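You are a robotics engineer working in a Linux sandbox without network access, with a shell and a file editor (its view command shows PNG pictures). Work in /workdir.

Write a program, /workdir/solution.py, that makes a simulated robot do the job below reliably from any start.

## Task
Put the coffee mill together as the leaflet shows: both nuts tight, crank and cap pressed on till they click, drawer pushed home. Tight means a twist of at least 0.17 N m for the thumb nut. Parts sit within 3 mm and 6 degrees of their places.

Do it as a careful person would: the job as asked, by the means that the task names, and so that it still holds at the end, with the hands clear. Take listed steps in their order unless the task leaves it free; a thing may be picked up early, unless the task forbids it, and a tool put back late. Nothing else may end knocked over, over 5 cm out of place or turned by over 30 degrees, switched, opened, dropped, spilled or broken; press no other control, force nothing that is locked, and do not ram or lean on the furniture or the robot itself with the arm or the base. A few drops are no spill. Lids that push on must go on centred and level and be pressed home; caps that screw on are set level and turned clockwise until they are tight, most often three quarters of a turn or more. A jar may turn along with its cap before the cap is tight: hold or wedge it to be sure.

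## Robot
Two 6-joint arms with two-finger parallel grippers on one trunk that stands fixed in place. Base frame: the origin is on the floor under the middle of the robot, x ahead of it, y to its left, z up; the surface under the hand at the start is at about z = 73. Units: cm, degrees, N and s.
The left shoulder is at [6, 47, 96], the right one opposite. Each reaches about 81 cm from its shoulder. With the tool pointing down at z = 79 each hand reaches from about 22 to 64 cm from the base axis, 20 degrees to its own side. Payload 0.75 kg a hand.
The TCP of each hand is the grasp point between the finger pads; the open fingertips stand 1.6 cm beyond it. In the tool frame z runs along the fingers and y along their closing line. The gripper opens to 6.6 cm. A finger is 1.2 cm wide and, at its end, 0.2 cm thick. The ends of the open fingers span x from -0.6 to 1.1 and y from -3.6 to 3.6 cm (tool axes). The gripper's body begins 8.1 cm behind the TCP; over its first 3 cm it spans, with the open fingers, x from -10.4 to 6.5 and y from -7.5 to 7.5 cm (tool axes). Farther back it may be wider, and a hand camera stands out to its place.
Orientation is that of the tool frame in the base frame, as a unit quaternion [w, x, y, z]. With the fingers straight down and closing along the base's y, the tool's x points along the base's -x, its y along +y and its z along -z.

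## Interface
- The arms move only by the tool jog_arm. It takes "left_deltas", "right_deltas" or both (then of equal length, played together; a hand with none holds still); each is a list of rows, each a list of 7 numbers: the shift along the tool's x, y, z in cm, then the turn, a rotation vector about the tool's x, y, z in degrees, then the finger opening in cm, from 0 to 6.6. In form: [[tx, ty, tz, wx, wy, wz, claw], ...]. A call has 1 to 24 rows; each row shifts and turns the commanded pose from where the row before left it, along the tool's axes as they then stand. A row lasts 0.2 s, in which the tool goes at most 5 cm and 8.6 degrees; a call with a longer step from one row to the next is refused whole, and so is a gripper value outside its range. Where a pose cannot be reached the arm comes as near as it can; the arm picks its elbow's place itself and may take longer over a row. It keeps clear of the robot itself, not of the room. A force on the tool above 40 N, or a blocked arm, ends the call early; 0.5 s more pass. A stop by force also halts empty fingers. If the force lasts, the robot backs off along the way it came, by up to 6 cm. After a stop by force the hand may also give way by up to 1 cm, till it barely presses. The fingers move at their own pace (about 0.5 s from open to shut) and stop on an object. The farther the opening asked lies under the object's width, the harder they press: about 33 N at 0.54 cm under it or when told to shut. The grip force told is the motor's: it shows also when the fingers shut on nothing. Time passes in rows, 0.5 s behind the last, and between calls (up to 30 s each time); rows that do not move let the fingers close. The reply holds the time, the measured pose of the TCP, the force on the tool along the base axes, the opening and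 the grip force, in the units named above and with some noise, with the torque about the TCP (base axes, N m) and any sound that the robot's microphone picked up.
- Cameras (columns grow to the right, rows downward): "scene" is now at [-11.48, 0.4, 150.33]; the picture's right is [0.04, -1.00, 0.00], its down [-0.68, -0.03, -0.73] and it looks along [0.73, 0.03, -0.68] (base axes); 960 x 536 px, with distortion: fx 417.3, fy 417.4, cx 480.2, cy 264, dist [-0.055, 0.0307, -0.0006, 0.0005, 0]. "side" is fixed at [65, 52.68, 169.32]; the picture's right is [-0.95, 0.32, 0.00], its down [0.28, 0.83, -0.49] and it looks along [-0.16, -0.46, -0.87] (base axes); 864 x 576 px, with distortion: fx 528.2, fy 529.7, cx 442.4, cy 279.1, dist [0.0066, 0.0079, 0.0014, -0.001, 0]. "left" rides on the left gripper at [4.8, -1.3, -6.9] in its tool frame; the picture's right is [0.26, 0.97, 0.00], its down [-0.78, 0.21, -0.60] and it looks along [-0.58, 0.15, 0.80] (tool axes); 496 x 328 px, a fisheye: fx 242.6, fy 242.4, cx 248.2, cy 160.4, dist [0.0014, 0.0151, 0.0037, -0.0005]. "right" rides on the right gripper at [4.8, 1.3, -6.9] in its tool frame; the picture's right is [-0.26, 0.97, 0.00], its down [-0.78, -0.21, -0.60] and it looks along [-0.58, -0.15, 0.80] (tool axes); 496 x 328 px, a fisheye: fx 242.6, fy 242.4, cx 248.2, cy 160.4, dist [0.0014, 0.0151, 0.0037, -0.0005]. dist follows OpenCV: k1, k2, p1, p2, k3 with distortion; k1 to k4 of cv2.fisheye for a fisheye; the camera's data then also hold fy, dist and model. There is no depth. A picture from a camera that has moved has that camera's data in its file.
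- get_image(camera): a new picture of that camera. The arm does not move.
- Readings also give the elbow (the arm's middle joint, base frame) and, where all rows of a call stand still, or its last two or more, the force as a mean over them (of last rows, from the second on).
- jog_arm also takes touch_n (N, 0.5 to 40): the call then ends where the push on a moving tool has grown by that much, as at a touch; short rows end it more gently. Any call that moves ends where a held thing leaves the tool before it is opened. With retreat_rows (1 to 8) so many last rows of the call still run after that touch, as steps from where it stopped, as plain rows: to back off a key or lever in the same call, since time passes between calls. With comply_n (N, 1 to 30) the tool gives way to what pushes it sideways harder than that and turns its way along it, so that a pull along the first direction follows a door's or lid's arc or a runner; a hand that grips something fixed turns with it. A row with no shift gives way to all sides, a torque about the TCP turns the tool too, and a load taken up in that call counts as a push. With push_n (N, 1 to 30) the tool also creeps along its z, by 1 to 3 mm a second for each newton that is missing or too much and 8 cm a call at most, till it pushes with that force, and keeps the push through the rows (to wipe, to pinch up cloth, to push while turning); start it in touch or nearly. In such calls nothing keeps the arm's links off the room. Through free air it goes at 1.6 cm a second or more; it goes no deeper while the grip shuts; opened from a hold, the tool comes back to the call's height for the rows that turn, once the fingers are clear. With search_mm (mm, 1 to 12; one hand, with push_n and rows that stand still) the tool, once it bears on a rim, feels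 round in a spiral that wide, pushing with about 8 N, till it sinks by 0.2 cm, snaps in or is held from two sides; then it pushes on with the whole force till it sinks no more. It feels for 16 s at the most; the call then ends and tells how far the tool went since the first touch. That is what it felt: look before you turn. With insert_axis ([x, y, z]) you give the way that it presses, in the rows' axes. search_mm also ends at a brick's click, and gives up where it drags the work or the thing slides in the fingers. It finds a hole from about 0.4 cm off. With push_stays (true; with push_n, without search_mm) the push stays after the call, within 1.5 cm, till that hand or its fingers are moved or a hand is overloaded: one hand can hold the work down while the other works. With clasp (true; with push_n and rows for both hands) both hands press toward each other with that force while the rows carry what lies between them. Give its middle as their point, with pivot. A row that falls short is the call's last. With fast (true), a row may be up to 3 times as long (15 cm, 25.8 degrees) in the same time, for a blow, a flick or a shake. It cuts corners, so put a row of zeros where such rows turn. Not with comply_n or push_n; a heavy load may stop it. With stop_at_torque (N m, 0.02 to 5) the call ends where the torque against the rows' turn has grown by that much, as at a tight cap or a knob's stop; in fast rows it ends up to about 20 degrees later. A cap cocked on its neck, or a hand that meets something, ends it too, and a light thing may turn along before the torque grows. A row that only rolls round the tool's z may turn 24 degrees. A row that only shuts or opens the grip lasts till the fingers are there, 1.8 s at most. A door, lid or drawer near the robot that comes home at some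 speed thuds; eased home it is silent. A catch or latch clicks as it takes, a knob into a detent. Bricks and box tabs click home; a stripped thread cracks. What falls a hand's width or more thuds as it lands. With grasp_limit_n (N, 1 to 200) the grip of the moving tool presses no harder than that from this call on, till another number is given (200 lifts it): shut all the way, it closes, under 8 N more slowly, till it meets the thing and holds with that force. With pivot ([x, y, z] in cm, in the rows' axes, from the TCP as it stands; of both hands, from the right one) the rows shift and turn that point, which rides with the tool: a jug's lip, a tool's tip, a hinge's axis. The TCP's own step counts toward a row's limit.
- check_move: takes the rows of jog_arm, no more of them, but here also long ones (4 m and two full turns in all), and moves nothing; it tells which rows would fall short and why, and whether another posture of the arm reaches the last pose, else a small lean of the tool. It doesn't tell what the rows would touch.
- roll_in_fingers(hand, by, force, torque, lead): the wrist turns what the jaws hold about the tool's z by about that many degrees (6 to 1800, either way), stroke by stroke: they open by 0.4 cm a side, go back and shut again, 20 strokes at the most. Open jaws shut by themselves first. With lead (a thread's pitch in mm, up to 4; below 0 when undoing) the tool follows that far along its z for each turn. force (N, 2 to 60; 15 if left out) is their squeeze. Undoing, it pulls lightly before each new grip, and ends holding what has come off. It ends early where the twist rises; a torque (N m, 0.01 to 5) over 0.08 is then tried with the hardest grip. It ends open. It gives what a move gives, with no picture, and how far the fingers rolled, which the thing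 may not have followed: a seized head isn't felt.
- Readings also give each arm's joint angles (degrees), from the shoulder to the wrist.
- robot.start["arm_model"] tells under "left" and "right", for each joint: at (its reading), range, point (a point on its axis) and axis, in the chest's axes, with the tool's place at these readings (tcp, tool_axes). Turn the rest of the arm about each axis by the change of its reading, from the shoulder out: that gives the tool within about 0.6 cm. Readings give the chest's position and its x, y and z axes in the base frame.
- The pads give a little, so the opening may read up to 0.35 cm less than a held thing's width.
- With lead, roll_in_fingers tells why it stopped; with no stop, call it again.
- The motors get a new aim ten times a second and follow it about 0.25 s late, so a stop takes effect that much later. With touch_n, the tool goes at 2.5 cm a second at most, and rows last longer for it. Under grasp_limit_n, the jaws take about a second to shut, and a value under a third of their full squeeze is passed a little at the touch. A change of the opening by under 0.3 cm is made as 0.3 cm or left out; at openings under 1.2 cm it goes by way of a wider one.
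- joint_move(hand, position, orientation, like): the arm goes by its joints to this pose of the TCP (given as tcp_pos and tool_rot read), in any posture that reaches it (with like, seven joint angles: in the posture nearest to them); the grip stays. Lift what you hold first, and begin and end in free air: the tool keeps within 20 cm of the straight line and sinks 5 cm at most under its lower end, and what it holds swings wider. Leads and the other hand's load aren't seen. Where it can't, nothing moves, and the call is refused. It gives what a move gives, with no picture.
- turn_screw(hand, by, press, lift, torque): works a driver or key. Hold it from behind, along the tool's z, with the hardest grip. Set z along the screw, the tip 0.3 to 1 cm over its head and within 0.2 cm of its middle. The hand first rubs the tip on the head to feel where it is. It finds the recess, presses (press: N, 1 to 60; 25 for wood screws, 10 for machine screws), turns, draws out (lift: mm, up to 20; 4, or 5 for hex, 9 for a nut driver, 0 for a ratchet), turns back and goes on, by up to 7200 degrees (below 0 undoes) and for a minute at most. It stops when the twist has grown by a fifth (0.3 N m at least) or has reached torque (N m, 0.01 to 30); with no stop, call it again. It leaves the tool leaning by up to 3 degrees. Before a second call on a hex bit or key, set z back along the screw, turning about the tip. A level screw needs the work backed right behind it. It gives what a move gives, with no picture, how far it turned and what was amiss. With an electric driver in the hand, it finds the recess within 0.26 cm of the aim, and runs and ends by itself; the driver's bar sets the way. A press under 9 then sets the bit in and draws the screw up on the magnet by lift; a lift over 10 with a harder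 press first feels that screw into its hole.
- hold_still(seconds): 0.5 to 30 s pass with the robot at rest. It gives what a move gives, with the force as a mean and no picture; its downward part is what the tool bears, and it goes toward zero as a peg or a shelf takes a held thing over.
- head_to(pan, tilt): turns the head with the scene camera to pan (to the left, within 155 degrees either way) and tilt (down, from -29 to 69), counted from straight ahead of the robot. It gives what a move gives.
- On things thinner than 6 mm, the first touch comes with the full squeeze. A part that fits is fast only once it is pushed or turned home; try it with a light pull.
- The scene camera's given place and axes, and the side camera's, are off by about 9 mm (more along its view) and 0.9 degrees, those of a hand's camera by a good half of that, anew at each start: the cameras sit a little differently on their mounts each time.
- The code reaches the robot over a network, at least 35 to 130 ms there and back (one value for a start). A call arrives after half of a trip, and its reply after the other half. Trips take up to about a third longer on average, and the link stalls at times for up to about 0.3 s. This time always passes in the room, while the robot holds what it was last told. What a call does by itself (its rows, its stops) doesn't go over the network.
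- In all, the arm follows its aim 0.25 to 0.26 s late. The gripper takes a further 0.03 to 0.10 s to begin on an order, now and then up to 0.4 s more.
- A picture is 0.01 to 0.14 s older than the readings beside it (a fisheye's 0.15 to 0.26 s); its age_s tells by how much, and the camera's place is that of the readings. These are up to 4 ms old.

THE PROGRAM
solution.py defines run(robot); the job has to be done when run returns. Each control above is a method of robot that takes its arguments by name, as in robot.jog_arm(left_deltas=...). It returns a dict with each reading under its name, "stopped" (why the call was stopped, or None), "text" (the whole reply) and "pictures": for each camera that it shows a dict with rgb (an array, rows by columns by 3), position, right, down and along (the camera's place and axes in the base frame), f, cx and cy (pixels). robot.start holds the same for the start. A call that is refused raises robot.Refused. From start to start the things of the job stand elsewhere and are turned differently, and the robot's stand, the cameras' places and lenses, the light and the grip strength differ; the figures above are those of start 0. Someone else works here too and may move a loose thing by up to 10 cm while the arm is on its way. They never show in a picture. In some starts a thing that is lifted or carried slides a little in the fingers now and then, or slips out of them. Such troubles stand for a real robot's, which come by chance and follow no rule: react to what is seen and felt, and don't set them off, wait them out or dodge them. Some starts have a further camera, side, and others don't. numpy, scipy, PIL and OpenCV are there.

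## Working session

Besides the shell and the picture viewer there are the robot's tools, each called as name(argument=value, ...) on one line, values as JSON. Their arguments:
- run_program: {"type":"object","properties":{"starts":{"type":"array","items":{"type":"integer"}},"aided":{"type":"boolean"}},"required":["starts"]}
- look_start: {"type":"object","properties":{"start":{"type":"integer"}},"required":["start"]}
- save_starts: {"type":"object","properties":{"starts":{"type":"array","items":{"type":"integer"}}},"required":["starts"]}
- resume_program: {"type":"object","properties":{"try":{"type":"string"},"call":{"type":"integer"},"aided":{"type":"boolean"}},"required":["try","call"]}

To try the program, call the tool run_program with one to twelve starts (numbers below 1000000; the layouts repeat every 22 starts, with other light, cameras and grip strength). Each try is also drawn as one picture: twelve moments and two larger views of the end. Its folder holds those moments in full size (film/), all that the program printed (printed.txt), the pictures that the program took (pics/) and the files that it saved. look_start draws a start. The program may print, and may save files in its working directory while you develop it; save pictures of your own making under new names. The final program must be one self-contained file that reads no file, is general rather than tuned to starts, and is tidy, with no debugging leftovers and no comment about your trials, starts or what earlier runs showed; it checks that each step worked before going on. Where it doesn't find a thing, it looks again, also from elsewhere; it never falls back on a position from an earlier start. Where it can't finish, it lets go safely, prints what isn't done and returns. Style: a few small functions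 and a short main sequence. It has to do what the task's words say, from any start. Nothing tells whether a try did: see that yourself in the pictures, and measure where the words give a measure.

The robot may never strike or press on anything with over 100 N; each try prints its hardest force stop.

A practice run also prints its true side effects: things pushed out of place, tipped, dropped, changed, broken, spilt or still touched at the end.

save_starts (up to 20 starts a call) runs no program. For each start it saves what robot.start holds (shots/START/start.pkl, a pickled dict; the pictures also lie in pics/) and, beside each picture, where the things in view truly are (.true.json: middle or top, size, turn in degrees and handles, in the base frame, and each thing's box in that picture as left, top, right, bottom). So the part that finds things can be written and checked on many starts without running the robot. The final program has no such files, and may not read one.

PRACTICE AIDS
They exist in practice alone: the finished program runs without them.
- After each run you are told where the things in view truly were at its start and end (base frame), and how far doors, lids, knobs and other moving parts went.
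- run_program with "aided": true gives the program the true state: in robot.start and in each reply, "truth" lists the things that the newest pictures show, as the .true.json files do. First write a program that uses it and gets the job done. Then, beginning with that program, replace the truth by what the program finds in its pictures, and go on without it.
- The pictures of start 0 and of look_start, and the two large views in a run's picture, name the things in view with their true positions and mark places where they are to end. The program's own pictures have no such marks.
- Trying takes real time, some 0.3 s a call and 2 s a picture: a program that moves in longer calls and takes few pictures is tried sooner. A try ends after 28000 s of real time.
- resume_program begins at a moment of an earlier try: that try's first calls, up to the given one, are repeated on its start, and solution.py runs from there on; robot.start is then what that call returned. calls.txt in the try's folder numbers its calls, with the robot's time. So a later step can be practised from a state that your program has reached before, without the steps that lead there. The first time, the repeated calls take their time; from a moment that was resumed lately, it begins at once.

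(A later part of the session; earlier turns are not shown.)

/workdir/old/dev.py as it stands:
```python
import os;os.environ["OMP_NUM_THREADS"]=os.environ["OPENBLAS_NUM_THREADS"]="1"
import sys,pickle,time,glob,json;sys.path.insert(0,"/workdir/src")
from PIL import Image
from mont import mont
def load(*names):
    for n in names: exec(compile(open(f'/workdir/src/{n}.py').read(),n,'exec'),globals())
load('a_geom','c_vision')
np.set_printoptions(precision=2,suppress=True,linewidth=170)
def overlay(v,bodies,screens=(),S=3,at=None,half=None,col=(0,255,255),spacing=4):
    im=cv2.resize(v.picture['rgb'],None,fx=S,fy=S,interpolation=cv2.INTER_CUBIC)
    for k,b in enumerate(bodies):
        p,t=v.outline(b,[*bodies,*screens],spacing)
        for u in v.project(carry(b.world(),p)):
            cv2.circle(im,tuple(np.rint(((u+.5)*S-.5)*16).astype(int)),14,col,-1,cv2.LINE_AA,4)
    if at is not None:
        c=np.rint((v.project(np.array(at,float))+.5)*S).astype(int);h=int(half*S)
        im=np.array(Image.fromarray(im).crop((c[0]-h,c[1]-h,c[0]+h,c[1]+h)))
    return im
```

```bash
cd /workdir && cat src/f_find.py src/y_tools.py src/z_debug.py
```

```text
# ---------------------------------------------------------------- finding the parts

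PAINTS = {"": ((-0.3, 0, 0), (0.6, 0.25, 0.25)),                # mean and spread of the tones, against the board's
          "board": ((-0.03, 0, 0), (0.17, 0.04, 0.047)), "table": ((-0.06, -0.24, -0.29), (0.22, 0.06, 0.05)),
          "brass": ((-0.41, 0.1, 0.55), (0.3, 0.1, 0.2)), "iron": ((-0.8, -0.07, -0.22), (0.3, 0.08, 0.12)),
          "red": ((-0.86, 0.55, 0.2), (0.36, 0.2, 0.11)), "walnut": ((-0.73, 0.1, 0.04), (0.3, 0.08, 0.1)),
          "wood": ((-0.28, 0.04, 0.03), (0.28, 0.06, 0.08)), "steel": ((-0.23, -0.05, -0.15), (0.33, 0.1, 0.14))}
MEANS, SPREADS = np.float32(list(PAINTS.values())).transpose(1, 0, 2)
WORST = np.float32([-0.15 if paint in ("wood", "steel") else -1 for paint in PAINTS])    # these two may look like the ground
SLANTS = np.radians(np.arange(0, 180, 22.5, dtype=np.float32))
DIRECTIONS = unit(np.array([v for v in itertools.product(range(-2, 3), repeat=3) if max(np.abs(v)) == 2]))
EDGE_POINTS, FACE_POINTS = 36, 24
SURVEY_VIEWS = [((-12, 32, 0), 40, 70, 34), ((6, 34, 0), 10, 65, 34), ((8, 10, 0), 70, 65, 32), ((-14, 8, 0), 50, 70, 34)]


def paints_of(*bodies):
    return np.array([list(PAINTS).index(solid.paint) for body in bodies for solid in body.shape.solids])


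def evenly(mask, count):
    found = np.flatnonzero(mask)
    return found[((np.arange(count) + 0.5) * len(found) / count).astype(int)]


@functools.cache
def templates(kind):
    """The part as seen from each of DIRECTIONS: points on its edges, next to those and on its faces; paints; length; area."""
    rows, shape, step = [], kind.shape, kind.shape.radius / 14
    grid = np.mgrid[-14:15, -14:15].reshape(2, -1).T * step
    for direction in DIRECTIONS:
        eye = shape.middle + 25 * direction + 0.01
        points, tangents, shown = shape.edges(eye, step)
        shown[shown] = shape.hits(eye, points[shown] - eye).min(0) > 0.995
        rays = shape.middle - eye + grid @ np.linalg.svd(direction[None])[2][1:]
        hits = shape.hits(eye, rays)
        met = hits.min(0) < np.inf
        edge, face = evenly(shown, EDGE_POINTS), evenly(met, FACE_POINTS)
        rows.append((np.r_[points[edge], points[edge] + 0.1 * tangents[edge], eye + rays[face] * hits.min(0)[face, None]],
                     paints_of(kind)[hits.argmin(0)[face]], shown.sum() * step, met.sum() * step ** 2))
    return [np.array(column) for column in zip(*rows)]


def paint_odds(colour, expected):
    """For each pixel and paint, from -1 to 1: whether that paint explains the pixel better than the expected one."""
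    ground = np.isin(expected, (1, 2))
    colour = colour - (np.median((colour - MEANS[expected])[ground], 0) if ground.any() else 0)
    odds = -3 * np.log1p((((colour[:, :, None] - MEANS) / SPREADS) ** 2).sum(-1) / 3) - np.log(SPREADS).sum(1)
    rival = np.maximum(np.take_along_axis(odds, expected[..., None], 2), odds.max(2, keepdims=True) - 3)
    return np.maximum(np.tanh((odds - rival) / 2), WORST)


def edge_odds(colour):
    """For each pixel and slant, from 0 to 1: how clearly an edge runs there."""
    across, down = [cv2.Sobel(colour, -1, *order, scale=0.125) for order in ((1, 0), (0, 1))]
    a, b, c = (across ** 2).sum(-1), (across * down).sum(-1), (down ** 2).sum(-1)
    clarity = (a + c) / (0.5 * (a + c + cv2.dilate(a + c, np.ones((3, 3)))) + 0.035 ** 2)
    return clarity[..., None] * (0.5 + 0.5 * np.cos(2 * SLANTS - np.arctan2(-2 * b, c - a)[..., None])) ** 5


class Clues:
    """The edges and paints in a view that the known bodies do not explain."""

    def __init__(self, view, known):
        grid, colour = np.stack(np.meshgrid(*[np.arange(0.5, n, 2) for n in view.size]), -1), tones(view.rgb)
        self.view, self.rays, self.depth = view, view.rays(grid), 999.0 * view.covers(grid)
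        expected = np.zeros(self.depth.shape, int)
        for body in known:
            for paint, depth in zip(paints_of(body), self.depths(body)):
                self.depth, expected = np.minimum(depth, self.depth), np.where(depth < self.depth, paint, expected)
        fresh = np.float32(expected > 0)
        for body in [body for body in known if body.shape is not SURROUNDS and paints_of(body).any()]:
            column, row = ((view.project(carry(body.world(), view.outline(body, 2)[0])) + 0.5) // 2).astype(int).T
            fresh[row, column] = 0
        fresh = cv2.erode(fresh, np.ones((3, 3)))[..., None]
        paints = paint_odds(cv2.resize(colour, grid.shape[1::-1], interpolation=cv2.INTER_AREA), expected)
        self.paints = np.float16(paints * (0.3 + 0.7 * fresh))
        fresh = cv2.resize(fresh, colour.shape[1::-1])[..., None]
        edges = edge_odds(colour) * fresh
        self.edges = {blur: np.float16(cv2.dilate(edges, np.ones((blur, blur))) - 0.3 * fresh) for blur in (3, 5)}

    def depths(self, body):
        T = body.world()
        return body.shape.hits(carry(inv(T), self.view.eye()), self.rays @ T[:3, :3]).reshape(-1, *self.depth.shape)

    def explain(self, body):
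        """Takes what shows this body out of account."""
        covered = np.uint8(self.depths(body).min(0) < self.depth + 1)
        self.depth[cv2.dilate(covered, np.ones((3, 3))) > 0] = 0

    def cells(self, points):
        """The pixels of points, their rows and columns, and whether they show."""
        pixels = self.view.project(points)
        column, row = np.moveaxis(np.clip(pixels + 0.5, 0, self.view.size - 1).astype(int), -1, 0)
        return pixels, row, column, norm(points - self.view.eye(), axis=-1) < self.depth[row // 2, column // 2] + 0.7

    def weigh(self, kind, poses, blur=3):
        """For each pose of a part: how much speaks for it here, and how much could."""
        middles, found = carry(poses, kind.shape.middle[None])[:, 0], np.zeros((2, len(poses)))
        live = self.view.covers(self.view.project(middles), -10)
        poses, rays = poses[live], self.view.eye() - middles[live]
        which = ((rays[:, None] @ poses[:, :3, :3])[:, 0] @ DIRECTIONS.T).argmax(1)
        points, paints, length, area = [column[which] for column in templates(kind)]
        pixels, row, column, shown = self.cells(carry(poses, points))
        edge, ahead, face = slice(EDGE_POINTS), slice(EDGE_POINTS, 2 * EDGE_POINTS), slice(2 * EDGE_POINTS, None)
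        slant = np.rint(bearing(pixels[:, ahead] - pixels[:, edge]) / 22.5).astype(int) % 8
        edges = self.edges[blur][row[:, edge], column[:, edge], slant] * shown[:, edge]
        faces = self.paints[row[:, face] // 2, column[:, face] // 2, paints] * shown[:, face]
        found[:, live] = (length * edges.mean(1) + area * faces.mean(1),
                          0.7 * length * shown[:, edge].mean(1) + area * shown[:, face].mean(1))
        return found


def merit(clues, kind, poses, blur=3):
    batches = np.array_split(poses, len(poses) // 1000 + 1)
    score, most = np.hstack([sum(clue.weigh(kind, batch, blur) for clue in clues) for batch in batches])
    return score / (most + 1) ** 0.5


def likeness(clues, part):
    """The share of the possible evidence that the clues give for the part; below 0 where they speak against it."""
    score, most = sum(clue.weigh(part.kind, part.world()[None])[:, 0] for clue in clues)
    return score / (most + 5)


def ground(bench, points):
    """The height of the table, the board or the box under points of the board's frame."""
    x, y, (box_x, box_y, _) = points[..., 0], points[..., 1], np.float32(place(bench.mill.pose))
    on_board = (x > BOARD_X[0]) & (x < BOARD_X[1]) & (y > BOARD_Y[0]) & (y < BOARD_Y[1])
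    return np.where(np.maximum(np.abs(x - box_x), np.abs(y - box_y)) < 5.5, BOX_TOP, np.where(on_board, BOARD_TOP, TABLE))


def settle(bench, kind, guesses):
    """Poses for rows of x, y, yaw, rest and two leans: the part lies on what is under it, or leans on the board's rim."""
    x, y, yaw, rest, lean, heel = guesses.T
    beyond = np.array([x - BOARD_X[1], y - BOARD_Y[1], BOARD_X[0] - x, BOARD_Y[0] - y])
    rim = np.array([Y, -X, -Y, X])[beyond.argmax(0)]
    leaning = (lean > 0) & (beyond.max(0) > -2) & (beyond.max(0) < kind.shape.radius)
    poses = turn(leaning[:, None] * (lean[:, None] * rim + heel[:, None] * np.cross(Z, rim)))
    poses = shift(np.c_[x, y, 0 * x]) @ poses @ spin(Z, yaw) @ np.array(kind.rests)[rest.astype(int)] @ shift(-kind.shape.middle)
    skin = carry(np.float32(poses), np.float32(kind.skin))
    return bench.board.pose @ shift(np.outer((ground(bench, skin) - skin[..., 2]).max(1), Z)) @ poses


def suspects(bench, kind, clues):
    """Places in the board's frame, drawn by how much the views show there that may be a part of this kind."""
    spots = np.mgrid[-30:20:0.6, -50:50:0.6, 0.7:1].reshape(3, -1).T
    spots[:, 2] += ground(bench, spots)
    votes, count = 0, 0.5
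    for clue in clues:
        _, row, column, shown = clue.cells(carry(bench.board.pose, spots))
        votes += shown * (clue.edges[5][row, column].max(1) + 0.5 * clue.paints[row // 2, column // 2][:, paints_of(kind)].max(1))
        count += shown
    weights = np.maximum(votes / count - 0.15, 1e-4)
    return bench.random.choice(spots[:, :2], int(1500 * kind.shape.radius), p=weights / weights.sum())


def recognise(bench, kind, clues, spots):
    """The likeliest poses of a part of this kind with its middle near one of the spots, the best first."""
    draw, count = bench.random, len(spots)
    guesses = np.c_[spots, draw.uniform(0, 360, count), draw.integers(len(kind.rests), size=count),
                    draw.uniform(-45, 45, count) / max(1, kind.shape.radius / 3), draw.normal(0, 5, count)]
    guesses = guesses[np.argsort(-merit(clues, kind, settle(bench, kind, guesses), 5))]
    guesses = guesses[np.sort(np.unique(guesses[:, :4] // [3, 3, 60, 1], axis=0, return_index=True)[1])]
    for blur, keep, step in ((5, 60, 0.5), (5, 36, 0.35), (5, 24, 0.3), (3, 18, 0.2), (3, 14, 0.15), (3, 12, 0.1)):
        changes = draw.normal(0, step, (30, 6)) * [1, 1, 50 / kind.shape.radius, 0, 20, 20] * np.sign(np.arange(30))[:, None]
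        trials = guesses[:keep, None] + changes
        merits = merit(clues, kind, settle(bench, kind, trials.reshape(-1, 6)), blur).reshape(len(trials), -1)
        guesses = trials[np.arange(len(trials)), merits.argmax(1)][np.argsort(-merits.max(1))]
    return settle(bench, kind, guesses)


def gather(bench, views, unknown):
    """The clues in these views, in which the unknown parts hide nothing."""
    for view in views:
        view.screens = [body for body in view.screens if body not in unknown]
    return [Clues(view, view.screens + bench.furniture) for view in views]


def place_parts(bench, clues, parts):
    """Gives each part the pose that the clues speak for most; the surest part first takes its clues from the others."""
    def search(part):
        poses = np.r_[recognise(bench, part.kind, clues, suspects(bench, part.kind, clues))[:1], part.pose[None]]
        merits = merit(clues, part.kind, poses)
        part.pose = poses[merits.argmax()]
        return merits.max()

    offers = {part: search(part) for part in parts}
    while offers:
        part = max(offers, key=offers.get)
        if merit(clues, part.kind, part.pose[None])[0] < offers[part] - 0.3:
            offers[part] = search(part)
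            continue
        del offers[part]
        for clue in clues:
            clue.explain(part)


def survey(bench):
    """Looks the whole bench over, with the head and with both hands, and finds all loose parts."""
    views = []
    with bench.keeping_high():
        for arm in bench.arms:
            bench.park(bench.other(arm))
            arm.grip(WIDE_OPEN)
            for point, azimuth, elevation, distance in SURVEY_VIEWS:
                views += bench.look_from_side(arm, point, azimuth + bench.random.uniform(-15, 15), elevation, distance)
        views.append(overview(bench))
    for view in views[:-1]:
        fit([(view, bench.mill), (view, bench.board)], (4, 3, 2))
    place_parts(bench, gather(bench, views, bench.loose()), bench.loose())


def follow_mill(bench, view):
    """Sees in the head's view where the board and the box have slid to."""
    board, mill, box = bench.board, bench.mill, bench.mill.world()
    fit([(view, board.loosen((1, 1, 0.01, 0.01, 0.01, 1)))], (6, 4, 3, 2))
    board.loosen(None)
    mill.pose = start = inv(board.pose) @ box
    middle, guesses = carry(box, 5 * Z), []
    for yaw in range(-24, 25, 6):
        mill.pose = start @ spin(Z, yaw)
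        pixels, score = slide(view, [mill], 45)
        guesses.append((score, inv(board.pose) @ shift(view.point_at(view.project(middle) + pixels, middle[2]) - middle) @ mill.world()))
    guesses.sort(key=lambda guess: -guess[0])
    mill.pose = start
    best_fit([(view, mill.loosen((9, 9, 0.01, 0.01, 0.01, 20)))], mill, [start] + [pose for _, pose in guesses[:3]], (6, 4, 3, 2))
    mill.loosen(None)


def overview(bench):
    """The head's view of the bench, with both hands out of the way. The first one corrects the head's camera."""
    for arm in bench.arms:
        bench.park(arm)
    view = scene_view(bench)
    if bench.head is None:
        register(view, view.camera, [bench.mill, bench.board], 20)
        bench.head = view.camera.loosen(None)
    view.camera, view.screens = bench.head, view.screens + bench.seated()
    follow_mill(bench, view)
    return view


def look_closely(bench, part):
    """Views of the part from two sides."""
    arm = min(bench.arms, key=lambda arm: norm(arm.shoulder - part.centre()))
    arm.grip(WIDE_OPEN)
    toward, views = bearing(part.centre() - arm.shoulder) + bench.random.uniform(-10, 10), []
    for aside, elevation in ((-40, 55), (40, 50)):
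        views += bench.look(arm, part.centre(), toward + aside, elevation, 11 + part.shape.radius)
    if not views:
        raise Trouble(f"no camera can get near the {part.kind.name}")
    return views


def identify(bench, part, views):
    """Fits the part's likeliest poses near its last one to the views and keeps the best. Returns whether that is good."""
    clues, kind, results = gather(bench, views, [part]), part.kind, []
    spots = carry(inv(bench.board.pose), part.centre())[:2] + bench.random.normal(0, 0.6, (int(600 * kind.shape.radius), 2))
    for pose in [*recognise(bench, kind, clues, spots), part.pose]:
        if pose is part.pose or all(norm(turn_of(pose @ kind.turns @ inv(other)), axis=1).min() > 12 for _, other in results):
            trial = Part(kind, pose).loosen((0.5, 8))
            results.append((fit([(view, trial) for view in views], (7, 5, 4, 3, 2, 2)) + likeness(clues, trial), trial.pose))
    part.pose, part.views = max(results, key=lambda result: result[0])[1], views
    fair = 0.38 if WORST[paints_of(kind)].max() > -1 else 0.5
    return fit([(view, part.loosen((0.3, 4))) for view in views], (3, 2, 2)) > fair and likeness(clues, part) > fair - 0.23


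def locate(bench, part):
    """Finds out just how the part lies; looks the bench over anew where anything is not where it was."""
    for attempt in range(4):
        clues = gather(bench, [overview(bench)], bench.loose())
        if attempt or any(likeness(clues, other) < -0.1 for other in bench.loose()):
            survey(bench)
        with contextlib.suppress(Trouble):
            if identify(bench, part, look_closely(bench, part)):
                return
    raise Trouble(f"the {part.kind.name} was not found")


KINDS = {k.name: k for k, _ in STEPS}
def overlay(v,bodies,S=3,at=None,half=None,col=(0,255,255),spacing=4):
    from PIL import Image
    im=cv2.resize(v.picture['rgb'],None,fx=S,fy=S,interpolation=cv2.INTER_CUBIC)
    for k,b in enumerate(bodies):
        p,t=v.outline(b,spacing)
        for u in v.project(carry(b.world(),p)):
            cv2.circle(im,tuple(np.rint(((u+.5)*S-.5)*16).astype(int)),12,col,-1,cv2.LINE_AA,4)
    if at is not None:
        c=np.rint((v.project(np.array(at,float))+.5)*S).astype(int);h=int(half*S)
        im=np.array(Image.fromarray(im).crop((c[0]-h,c[1]-h,c[0]+h,c[1]+h)))
    return im
def true_mill(truth):
    t=[t for t in truth if t['name']=='mill box'][0];return shift([t['centre'][0],t['centre'][1],74.5])@spin(Z,t['yaw']+90)
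def true_poses(t,F):
    """candidate poses of a truth entry, the most likely first"""
    k=KINDS[t['name']];mid=shift(-k.shape.middle);c=shift(t['centre']);yaw=t['yaw']+(180 if k is DRAWER else 0)*0
    if t['tilt'] in (0,180): Ts=[c@spin(Z,yaw+a)@spin(X,t['tilt'])@mid for a in ((0,180) if k is DRAWER else (0,))];return Ts
    if k is CRANK and t['tilt']>60: Ts=[c@spin(Z,yaw)@spin(Y,a)@spin(X,s*t['tilt'])@mid for s in(1,-1) for a in range(-15,16,3)]
    elif t['tilt']>80: Ts=[c@spin(Z,yaw+a)@spin(X,t['tilt'])@mid for a in range(0,360,15)]
    else: Ts=[c@spin(Z,a)@spin(X,t['tilt'])@spin(Z,yaw+b-a)@mid for a in range(0,360,10) for b in ((0,180) if k is DRAWER else (0,))]
    G=[Body(BOARD,F),Body(Shape(SURROUNDS.solids[0]),F)];pts=np.r_[k.shape.corners,k.shape.edges(99*Z+X,.3)[0]]
    def pen(T):
        d=np.array([distances(carry(T,pts),[g]).min() for g in G]);return abs(d.min())+(.3*abs(d.max()) if t['tilt']<80 else 0)
    return sorted(Ts,key=pen)


import os, pickle, time, traceback
from PIL import Image
np.set_printoptions(precision=2, suppress=True, linewidth=200)
LOGF = open('log.txt', 'w')
T0 = time.time()
def log(*a):
    print('%4d %4.0f %4.0f' % (Spy.count, time.time() - T0, time.process_time()), *a, file=LOGF, flush=True)
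class Spy:
    count = 0; truth = {}; pic = 0; rows = []; F = None
    def __init__(s, robot):
        s.robot, s.start, s.Refused = robot, robot.start, robot.Refused
        s.see(robot.start)
    def see(s, d):
        if d.get('truth'):
            Spy.last = d['truth']
            for name in {t['name'] for t in d['truth']}:
                ts = [t for t in d['truth'] if t['name'] == name]
                if name == 'thumb nut' and len(ts) == 1 and len(Spy.truth.get(name, [])) == 2: ts.append(max(Spy.truth[name], key=lambda t: norm(np.subtract(t['centre'], ts[0]['centre']))))
                Spy.truth[name] = ts
            if Spy.F is None and 'mill box' in Spy.truth: Spy.F = true_mill(Spy.truth['mill box'])
    def __getattr__(s, name):
        f = getattr(s.robot, name)
        def call(**k):
            if time.time() - T0 > 4500: raise SystemError('out of time')
            d = f(**k); Spy.count += 1; s.see(d)
            if name == 'jog_arm':
                side = 'left' if 'left_deltas' in k else 'right'; rows = k[side + '_deltas']
                Spy.rows.append((side, rows, {a: b for a, b in k.items() if 'deltas' not in a}, {a: b for a, b in d.items() if a.startswith(side) or a in ('stopped', 'time_s')}))
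                odd = [l for l in d['text'].split('\n') if l and not l.startswith(('left', 'right', 'chest', 'head', 'time_s', 'stops so far'))]
                opts = {a: b for a, b in k.items() if 'deltas' not in a}
                log('   jog', side[0], len(rows), 'claw', round(rows[-1][6], 2), opts or '', 'pos', d[side + '_tcp_pos'], 'F', d[side + '_ft_force'], 'M', d[side + '_torque'], 'gap', d[side + '_finger_gap'], d[side + '_finger_force'], '!!' + str(odd) if odd else '')
            elif name == 'get_image': Spy.pic += 1
            return d
        return call
def traced(f, show=lambda *a, **k: ''):
    def g(*a, **k):
        log('>', f.__name__, show(*a, **k))
        try: return f(*a, **k)
        except Trouble as e: log('TROUBLE in', f.__name__, e); raise
    g.__name__ = f.__name__
    return g
def shot(tag, views, bodies, at, half=90):
    ims = [overlay(v, bodies, S=3, at=at, half=half) for v in views]
    if ims: Image.fromarray(np.concatenate(ims, 1)).save('o_%04d_%s.jpg' % (Spy.count, tag), quality=85)
def pose_text(T): return '%s tilt %.1f@%.0f yaw %.1f' % (place(T), angle_between(axis_z(T), Z), bearing(axis_z(T)), bearing(T[:, 0]))
def true_near(bench, part):
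    if Spy.F is None: return ''
    M = true_mill(Spy.truth['mill box']); est = carry(inv(bench.mill.world()), part.centre())
    t = min(Spy.truth.get(part.kind.name, [dict(centre=[0, 0, 0], tilt=0, yaw=0)]), key=lambda t: norm(carry(inv(M), np.array(t['centre'])) - est)); c = carry(inv(M), np.array(t['centre']))
    return 'true %s tilt %s yaw %s err %s' % (c.round(1), t['tilt'], t['yaw'], est - c)
_track = track
def track(bench, views, *bodies):
    _track(bench, views, *bodies); bench.views = views
    if not bodies and bench.seated() and bench.seated()[-1].kind in (CRANK, CAP) and len(views) == 1:
        p = bench.seated()[-1]; log('  top', difference(p.pose, p.goal), 'sup %.2f' % p.support, true_near(bench, p)); shot('top', views, [bench.mill] + bench.seated(), place(p.world()))
    if not bodies and bench.seated() and bench.seated()[-1].kind is NUT and len(views) == 1:
        nut = bench.seated()[-1]; log('  nut z %.2f sup %.2f' % (nut.pose[2, 3] - nut.goal[2, 3], nut.support), true_near(bench, nut), 'box %.2f' % bench.mill.support, 'mill', difference(bench.mill.pose, np.eye(4))[[0, 1, 5]])
        if Spy.pic % 3 == 0: shot('nut', views, [bench.mill] + bench.seated(), nut.centre())
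_measure = measure
def measure(bench, arm, seat, gate=0):
    r = _measure(bench, arm, seat, gate); p = arm.load
    log('  measure', p.kind.name, 'off', difference(arm.hand.anchor @ p.pose, r[0]), 'sup %.2f box %.2f' % (p.support, bench.mill.support), 'lean', *[turn_of(s.pose @ inv(s.seat))[:2] for s in bench.seated()[:1]], 'mill', difference(bench.mill.pose, np.eye(4))[[0, 1, 5]], true_near(bench, p))
    shot('measure', bench.views, [bench.mill, p] + bench.seated(), place(p.world()))
    return r
_sits = sits
def sits(bench, p, views):
    far = norm(to_go(bench, p)) > p.kind.proud + 2; r = _sits(bench, p, views)
    if not far: log('  sits', p.kind.name, r, Spy.fitted, 'sup %.2f' % p.support, p.points, true_near(bench, p)); shot('sits', views, [bench.mill, p], p.centre())
    return r
_to_go = to_go
def to_go(bench, p):
    r = _to_go(bench, p); Spy.fitted = np.array(r); return r
_overview = overview
def overview(bench):
    v = _overview(bench); log('  overview mill', difference(bench.mill.pose, np.eye(4))[[0, 1, 5]], 'sup %.2f' % bench.mill.support, 'board', place(bench.board.pose), 'true', '' if Spy.F is None else difference(inv(Spy.F) @ true_mill(Spy.truth['mill box']), np.eye(4))[[0, 1, 5]]); return v
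_stroke = stroke
def stroke(arm, hands, claw, force):
    r = _stroke(arm, hands, claw, force); log('  stroke', len(hands) - 1, claw, force[2], r, arm.gap); return r
_study = study_load
def study_load(bench, arm):
    v = _study(bench, arm); p = arm.load
    log('  study', p.kind.name, 'sup %.2f' % p.support, 'moved', difference(p.pose, p.anchor), 'gap', arm.gap)
    if Spy.fresh or norm(difference(p.pose, p.anchor)[:3]) > .3: shot('study', [v], [p], p.centre(), 110)
    Spy.fresh = False; return v
Spy.fresh = True
_identify = identify
def identify(bench, p, views):
    r = _identify(bench, p, views); log('  identify', p.kind.name, r, 'sup %.2f' % p.support, pose_text(p.pose), true_near(bench, p)); shot('locate', views, [p], p.centre(), 70); Spy.fresh = True; return r
_place = place_parts
def place_parts(bench, clues, parts):
    _place(bench, clues, parts)
    for p in parts: log('  found', p.kind.name, carry(inv(bench.board.pose), p.centre()), true_near(bench, p))
_ease = Arm.ease
def ease(self, goal, *a, **k):
    tip = a[0] if a else np.eye(4); c = Spy.count; e = place(goal) - place(self.hand.anchor @ tip); ok = _ease(self, goal, *a, **k); log('  eased', ok, Spy.count - c, e, 'left', difference(goal, self.hand.anchor @ tip)); return ok
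Arm.ease = ease
_follow = Arm.follow
def follow(self, path, *a, **k):
    r = _follow(self, path, *a, **k); log('   followed', self.side, 'q', self.q.round(0), 'miss', path[-1] - self.q, place(self.pose_at(path[-1])) - self.position()); return r
Arm.follow = follow
pick = traced(pick, lambda b, arm, part, g, hand: '%s %s tilt %.0f az %.0f %s depth %.2f' % (arm.side, part.kind.name, angle_between(axis_z(hand), -Z), bearing(axis_z(hand)), '^' if hand[2, 0] > 0 else 'v', part.kind.depths[g]))
_gap = drawer_gap
def drawer_gap(bench, p):
    try: r = _gap(bench, p)
    finally: shot('gap', bench.views, [bench.mill, p], carry(p.world(), np.array([0, -9, 2.])))
    log('  gap %.2f sup %.2f' % (r, p.support), p.points, len(bench.views), true_near(bench, p)); return r
_press = Arm.press
def press(self, *a):
    c = Spy.count; _press(self, *a); log('  pressed', self.clicked, Spy.count - c, self.side, 'tilt %.0f az %.0f' % (angle_between(axis_z(self.hand.anchor), -Z), bearing(axis_z(self.hand.anchor))), Spy.rows[-2][3][self.side + '_ft_force'])
Arm.press = press
set_down, insert, let_go, hold_down, survey, recover, fetch, locate, get_ready, assemble, lift = map(traced, (set_down, insert, let_go, hold_down, survey, recover, fetch, locate, get_ready, assemble, lift)); shove = traced(shove, lambda b, s: s); FINISH = {k: traced(f) for k, f in FINISH.items()}; pass_gate = traced(pass_gate, lambda b, a, s, g: g)

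def checkpoint(b, step):
    pack = dict(head=b.head and b.head.pose, mill=b.mill.pose, board=b.board.pose, parts=[(p.pose, p.seat) for p in b.parts], random=b.random, arms=[{k: getattr(a, k) for k in ('bias', 'tool', 'doubt', 'claw', 'sent', 'given_mount', 'mount', 'told', 'gap', 'force')} for a in b.arms])
    pickle.dump(dict(bench=pack, step=step, count=Spy.count, F=Spy.F, truth=Spy.truth, key=Spy.key), open('ck_%s.pkl' % step, 'wb'))
    log('CHECKPOINT', step, 'call', Spy.count)
def restore(robot, path):
    D = pickle.load(open(path, 'rb')); s = D['bench']; Spy.count, Spy.F = D['count'], D['F']; Spy.truth = {**D['truth'], **Spy.truth}; Spy.key = D['key']
    robot.start = dict(robot.start, pictures={k: dict(position=np.zeros(3), right=X, down=Y, along=Z) for k in ('left', 'right')})
    if 'left_tcp_pos' not in robot.start: robot.start = dict(robot.hold_still(seconds=0.5), pictures=robot.start['pictures'])
    b = Bench(robot); b.mill.pose = s['mill']; b.board.pose = s['board']; b.random = s['random']; b.head = Body(None, s['head'])
    for a, d in zip(b.arms, s['arms']): a.__dict__.update(d); a.read(robot.start)
    for p, (p.pose, p.seat) in zip(b.parts, s['parts']):
        if p.seat is not None: p.parent = b.mill
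    return b, D['step']

def run(robot):
    robot = Spy(robot); step = -1
    try:
        if RESUME and robot.start.get('time_s', 1) > 0: bench, first = restore(robot, RESUME)
        else:
            bench, first, Spy.key = Bench(robot), 0, 0
            persist(bench, get_ready)
            for arm in bench.arms: log('bias', arm.bias, difference(arm.tool, TOOL))
            persist(bench, survey)
        for step, p in list(enumerate(bench.parts))[first:LAST]:
            checkpoint(bench, step)
            if step not in SKIP: persist(bench, assemble, p)
        checkpoint(bench, LAST); persist(bench, put_back); print('done')
    except Exception:
        log(traceback.format_exc()); print('step', step, traceback.format_exc()[-100:])
    pickle.dump((Spy.rows, {k: v for k, v in robot.start.items() if k != 'pictures'}), open('rows.pkl', 'wb'))
```

```bash
cd /workdir && cat replay.py t_a.py t_mock.py dev.py lg.sh; ls runs | tail -20
```

```text
from dev import *
import dev
class Replay:
    "feeds a run's recorded replies and pictures back, whatever is asked"
    Refused=KeyError
    def __init__(s,run):
        s.rows,st=pickle.load(open(f'runs/{run}/rows.pkl','rb'));s.P=pictures_of(run);s.n=0;s.j=0
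        s.start=dict(st,pictures={k:read_picture(f'runs/{run}/pics/000_{k}.png') for k in ('left','right')})
        s.kinds=[l.split()[-1] for l in open(f'runs/{run}/calls.txt') if l.split()[0].isdigit()]
    def upto(s,kind):
        while s.kinds[s.n]!=kind:
            s.j+=s.kinds[s.n]=='jog_arm';s.n+=1
        s.n+=1
    def jog_arm(s,**k):
        s.upto('jog_arm');s.j+=1;return s.rows[s.j-1][3]
    def head_to(s,**k): s.upto('head_to')
    def get_image(s,camera):
        s.upto('get_image');return dict(pictures={camera:read_picture(s.P[s.n])})
from replay import *
R=Replay('038_start42');b=Bench(R);ims=[]
_r=dev.register
def reg(view,mover,bodies,reach):
    ims.append(overlay(view,bodies,S=1));was=mover.pose;s=_r(view,mover,bodies,reach);ims.append(overlay(view,bodies,S=1,col=(255,0,255)))
    print(R.n,'reach',reach,'sup %.2f'%s,difference(mover.pose,was),place(b.board.pose));return s
dev.register=reg
_c=dev.calibrate_camera
def cc(b,a): print(place(b.board.pose),bearing(b.board.pose[:,0]));was=a.mount;_c(b,a);print('mount',difference(a.mount,was))
dev.calibrate_camera=cc
try: get_ready(b)
except Trouble as e: print(e)
while len(ims)%4: ims.append(ims[0]*0)
Image.fromarray(np.concatenate([np.concatenate(ims[i:i+4],1) for i in range(0,len(ims),4)])).save('v/a.png')
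print(true_mill(R.start['truth'])[:3,3])
"""kinematic dry run: no pictures, no contact"""
import dev
from dev import *
class Mock(Fake):
    Refused=KeyError
    def __init__(s,n):
        super().__init__(n);s.state=dict(s.start);s.calls=0
    def attach(s,b): s.b=b;s.sent={a.side:a.sent for a in b.arms}
    def jog_arm(s,**k):
        side='left' if 'left_deltas' in k else 'right';arm=s.b.arms[side=='right'];T=s.sent[side];s.calls+=1
        for r in k[side+'_deltas']:
            assert norm(r[:3])<=5 and norm(r[3:6])<=8.6 and 0<=r[6]<=6.6
            T=T@shift(r[:3])@turn(r[3:6])
        q=inverse(arm.shoulder,T);sag,play=lag(q);q=np.clip(arm.q,q-sag-play,q-sag+play);P=forward(arm.shoulder,q)
        s.sent[side]=P if 'push_n' in k else T
        s.state.update({side+'_tcp_pos':place(P).tolist(),side+'_tool_rot':np.roll(Rotation.from_matrix(P[:3,:3]).as_quat(),1).tolist(),side+'_finger_gap':r[6] or s.width,'stopped':None,'text':'snap' if s.pressing else '',side+'_torque':[0,0,s.calls*.02]})
        return dict(s.state)
def fake_fit(sightings,*a):
    for v,b in sightings:b.support=.8
    return .8
def fake_best(sightings,body,poses,r):
    body.pose=poses[0 if body.kind is DRAWER and len(poses)>10 else -1 if len(poses)==2 and r[0]==6 and body.slack[0]==.4 else 0]
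    return fake_fit(sightings)
dev.fit,dev.best_fit=fake_fit,fake_best;dev.recentre=lambda v,b,r:b.pose;dev.locate=lambda b,p:loc(b,p);dev.overview=lambda b:[b.park(a) for a in b.arms]
def loc(b,p):
    dev.overview(b)
    if R.picked is p and norm(to_go(b,p))>3:
        r=min(p.kind.rests,key=lambda r:abs(r[2,2]-p.pose[2,2])+abs(r[2,1]-p.pose[2,1]));T=spin(Z,bearing(p.pose[:,0]))@r
        p.pose=resting(p.kind,T,np.r_[p.centre()[:2],place(b.board.pose)[2]+TABLE])
Bench.snap=lambda s,a:None
_pick=dev.pick
def pk(b,a,p,g,h): R.width=p.kind.widths[g];R.picked=p;print(' pick',a.side[0],end='');_pick(b,a,p,g,h)
dev.pick=pk
_press=Arm.press
def pr(s,*a): R.pressing=1;_press(s,*a);R.pressing=0
Arm.press=pr
_tr=dev.track
def tr(b,v,*a):
    _tr(b,v,*a)
    for p in b.seated():
        if p.kind is NUT and not a:p.pose=p.goal
dev.track=tr
_sh=dev.shove
def sh(b,s):print(' shove',s,end='');_sh(b,s)
dev.shove=sh
_tt=dev.turn_until_tight
def tt(b,a,n,g):print(' turn',a.side[0],len(g)-1,'tilt %.0f'%angle_between(axis_z(g[0]),-Z),'elbow',a.joints_for(b.mill.world()@n.goal@g)[[0,-1],2].round(),'pitch',a.joints_for(b.mill.world()@n.goal@g)[[0,-1],4].round(),end='');R.width=2.4;_tt(b,a,n,g)
dev.turn_until_tight=tt
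for n in map(int,sys.argv[1:]):
    R=Mock(n);R.pressing=0;R.picked=None;R.width=0;b=Bench(R);R.attach(b);b.board.pose=pickle.load(open(f'data/{n}.pkl','rb'))['bench']['board'];G=pickle.load(open(f'data/gt{n}.pkl','rb'))
    for p in b.parts:
        g=[g for g in G if g['name']==p.kind.name and g['idx'][0]==0][0];G=[h for h in G if h is not g];p.pose=g['pose']
    for p in b.parts:
        t=time.time();print(n,p.kind.name,end='');persist(b,assemble,p);print(' calls',R.calls,'%.0fs'%(time.time()-t))
    persist(b,put_back);print(' box',place(b.mill.pose))
import os;os.environ["OMP_NUM_THREADS"]=os.environ["OPENBLAS_NUM_THREADS"]="1"
import sys,pickle,time,glob,json
from PIL import Image
from mont import mont
for _f in sorted(glob.glob('/workdir/src/[a-g]_*.py')): exec(compile(open(_f).read(),_f,'exec'),globals())
np.set_printoptions(precision=2,suppress=True,linewidth=170)
exec(open('/workdir/src/y_tools.py').read(),globals())
class Fake:
    def __init__(s,n): s.start=pickle.load(open(f'/workdir/shots/{n}/start.pkl','rb'))
def truth_of(n):
    seen={}
    for f in sorted(glob.glob(f'/workdir/shots/{n}/pics/*.true.json')):
        for t in json.load(open(f))['things']: seen[(t['name'],tuple(t['centre']))]=t
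    return list(seen.values())
def load(n):
    D=pickle.load(open(f'/workdir/data/{n}.pkl','rb'));b=Bench(Fake(n));b.board.pose=D['bench']['board'];V=[]
    for a,d in zip(b.arms,D['bench']['arms']): a.__dict__.update(d)
    for r in D['views']:
        p=dict(r['picture']);p['rgb']=cv2.imdecode(np.frombuffer(p['rgb'],np.uint8),1)
        if r['side']:
            arm=b.arms[r['side']=='right'];o=b.other(arm);arm.gap,o.gap=r['told'][1],r['told'][3];arm.note(r['told'][0]);o.note(r['told'][2])
            v=View(p,Body(None,arm.mount,parent=arm.hand),b.things()+arm.fingers+o.fingers+[Body(PALM,o.hand.pose)])
        else:
            v=View(p,Body(None,r['camera'],(0.9,0.9)),b.things());register(v,v.camera,b.things(),20);v.camera.loosen(None)
        v.r=r;v.tag=r['tag'];V.append(v)
    b.D=b.board.pose@inv(D['F']);b.F=D['F'];b.truth=D['truth']
    return b,V
import re
def pictures_of(run):
    calls=[l.split() for l in open(f'/workdir/runs/{run}/calls.txt')];nos=[int(c[0]) for c in calls if c[-1]=='get_image']
    fs=sorted([f for f in glob.glob(f'/workdir/runs/{run}/pics/*.png') if not os.path.basename(f).startswith('000')],key=lambda f:int(os.path.basename(f).split('_')[0]))
    return dict(zip(nos[len(nos)-len(fs):],fs))
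def read_picture(f):
    p=json.load(open(f[:-3]+'json'));p['rgb']=np.array(Image.open(f).convert('RGB'));return p
def bench_at(run,k):
    D=pickle.load(open(f'/workdir/runs/{run}/ck_{k}.pkl','rb'));s=D['bench'];b=Bench(Fake(0));b.mill.pose=s['mill'];b.board.pose=s['board']
    for a,d in zip(b.arms,s['arms']): a.__dict__.update(d);a.note(a.told)
    for p,(p.pose,p.seat) in zip(b.parts,s['parts']):
        if p.seat is not None:p.parent=b.mill
    b.truth=D['truth'];return b
def views_at(b,files,gaps):
    ps=[(b.arms['right' in os.path.basename(f)],read_picture(f)) for f in files]
    for (a,p),g in zip(ps,gaps): a.gap=g;a.note(camera_pose(p)@inv(a.given_mount))
    return [View(p,Body(None,a.mount,parent=a.hand),b.things()+a.fingers+b.other(a).fingers+[Body(PALM,b.other(a).hand.pose)]) for a,p in ps]
def numbers(s): return np.array(s.split(),float)
#!/bin/bash
# lg.sh run pattern-from [n]
grep -v "jog\|followed\|study" runs/$1/log.txt | grep -v '^  File\|^    [a-z~^]\|^     *[~^]' | sed -n "/$2/,\$p" | cut -c1-${4:-205} | head -${3:-40}
037_start15
037_start16
037_start17
037_start18
037_start19
037_start20
037_start21
038_start22
038_start25
038_start33
038_start34
038_start35
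038_start36
038_start37
038_start38
038_start39
038_start40
038_start42
038_start43
039_start35
```

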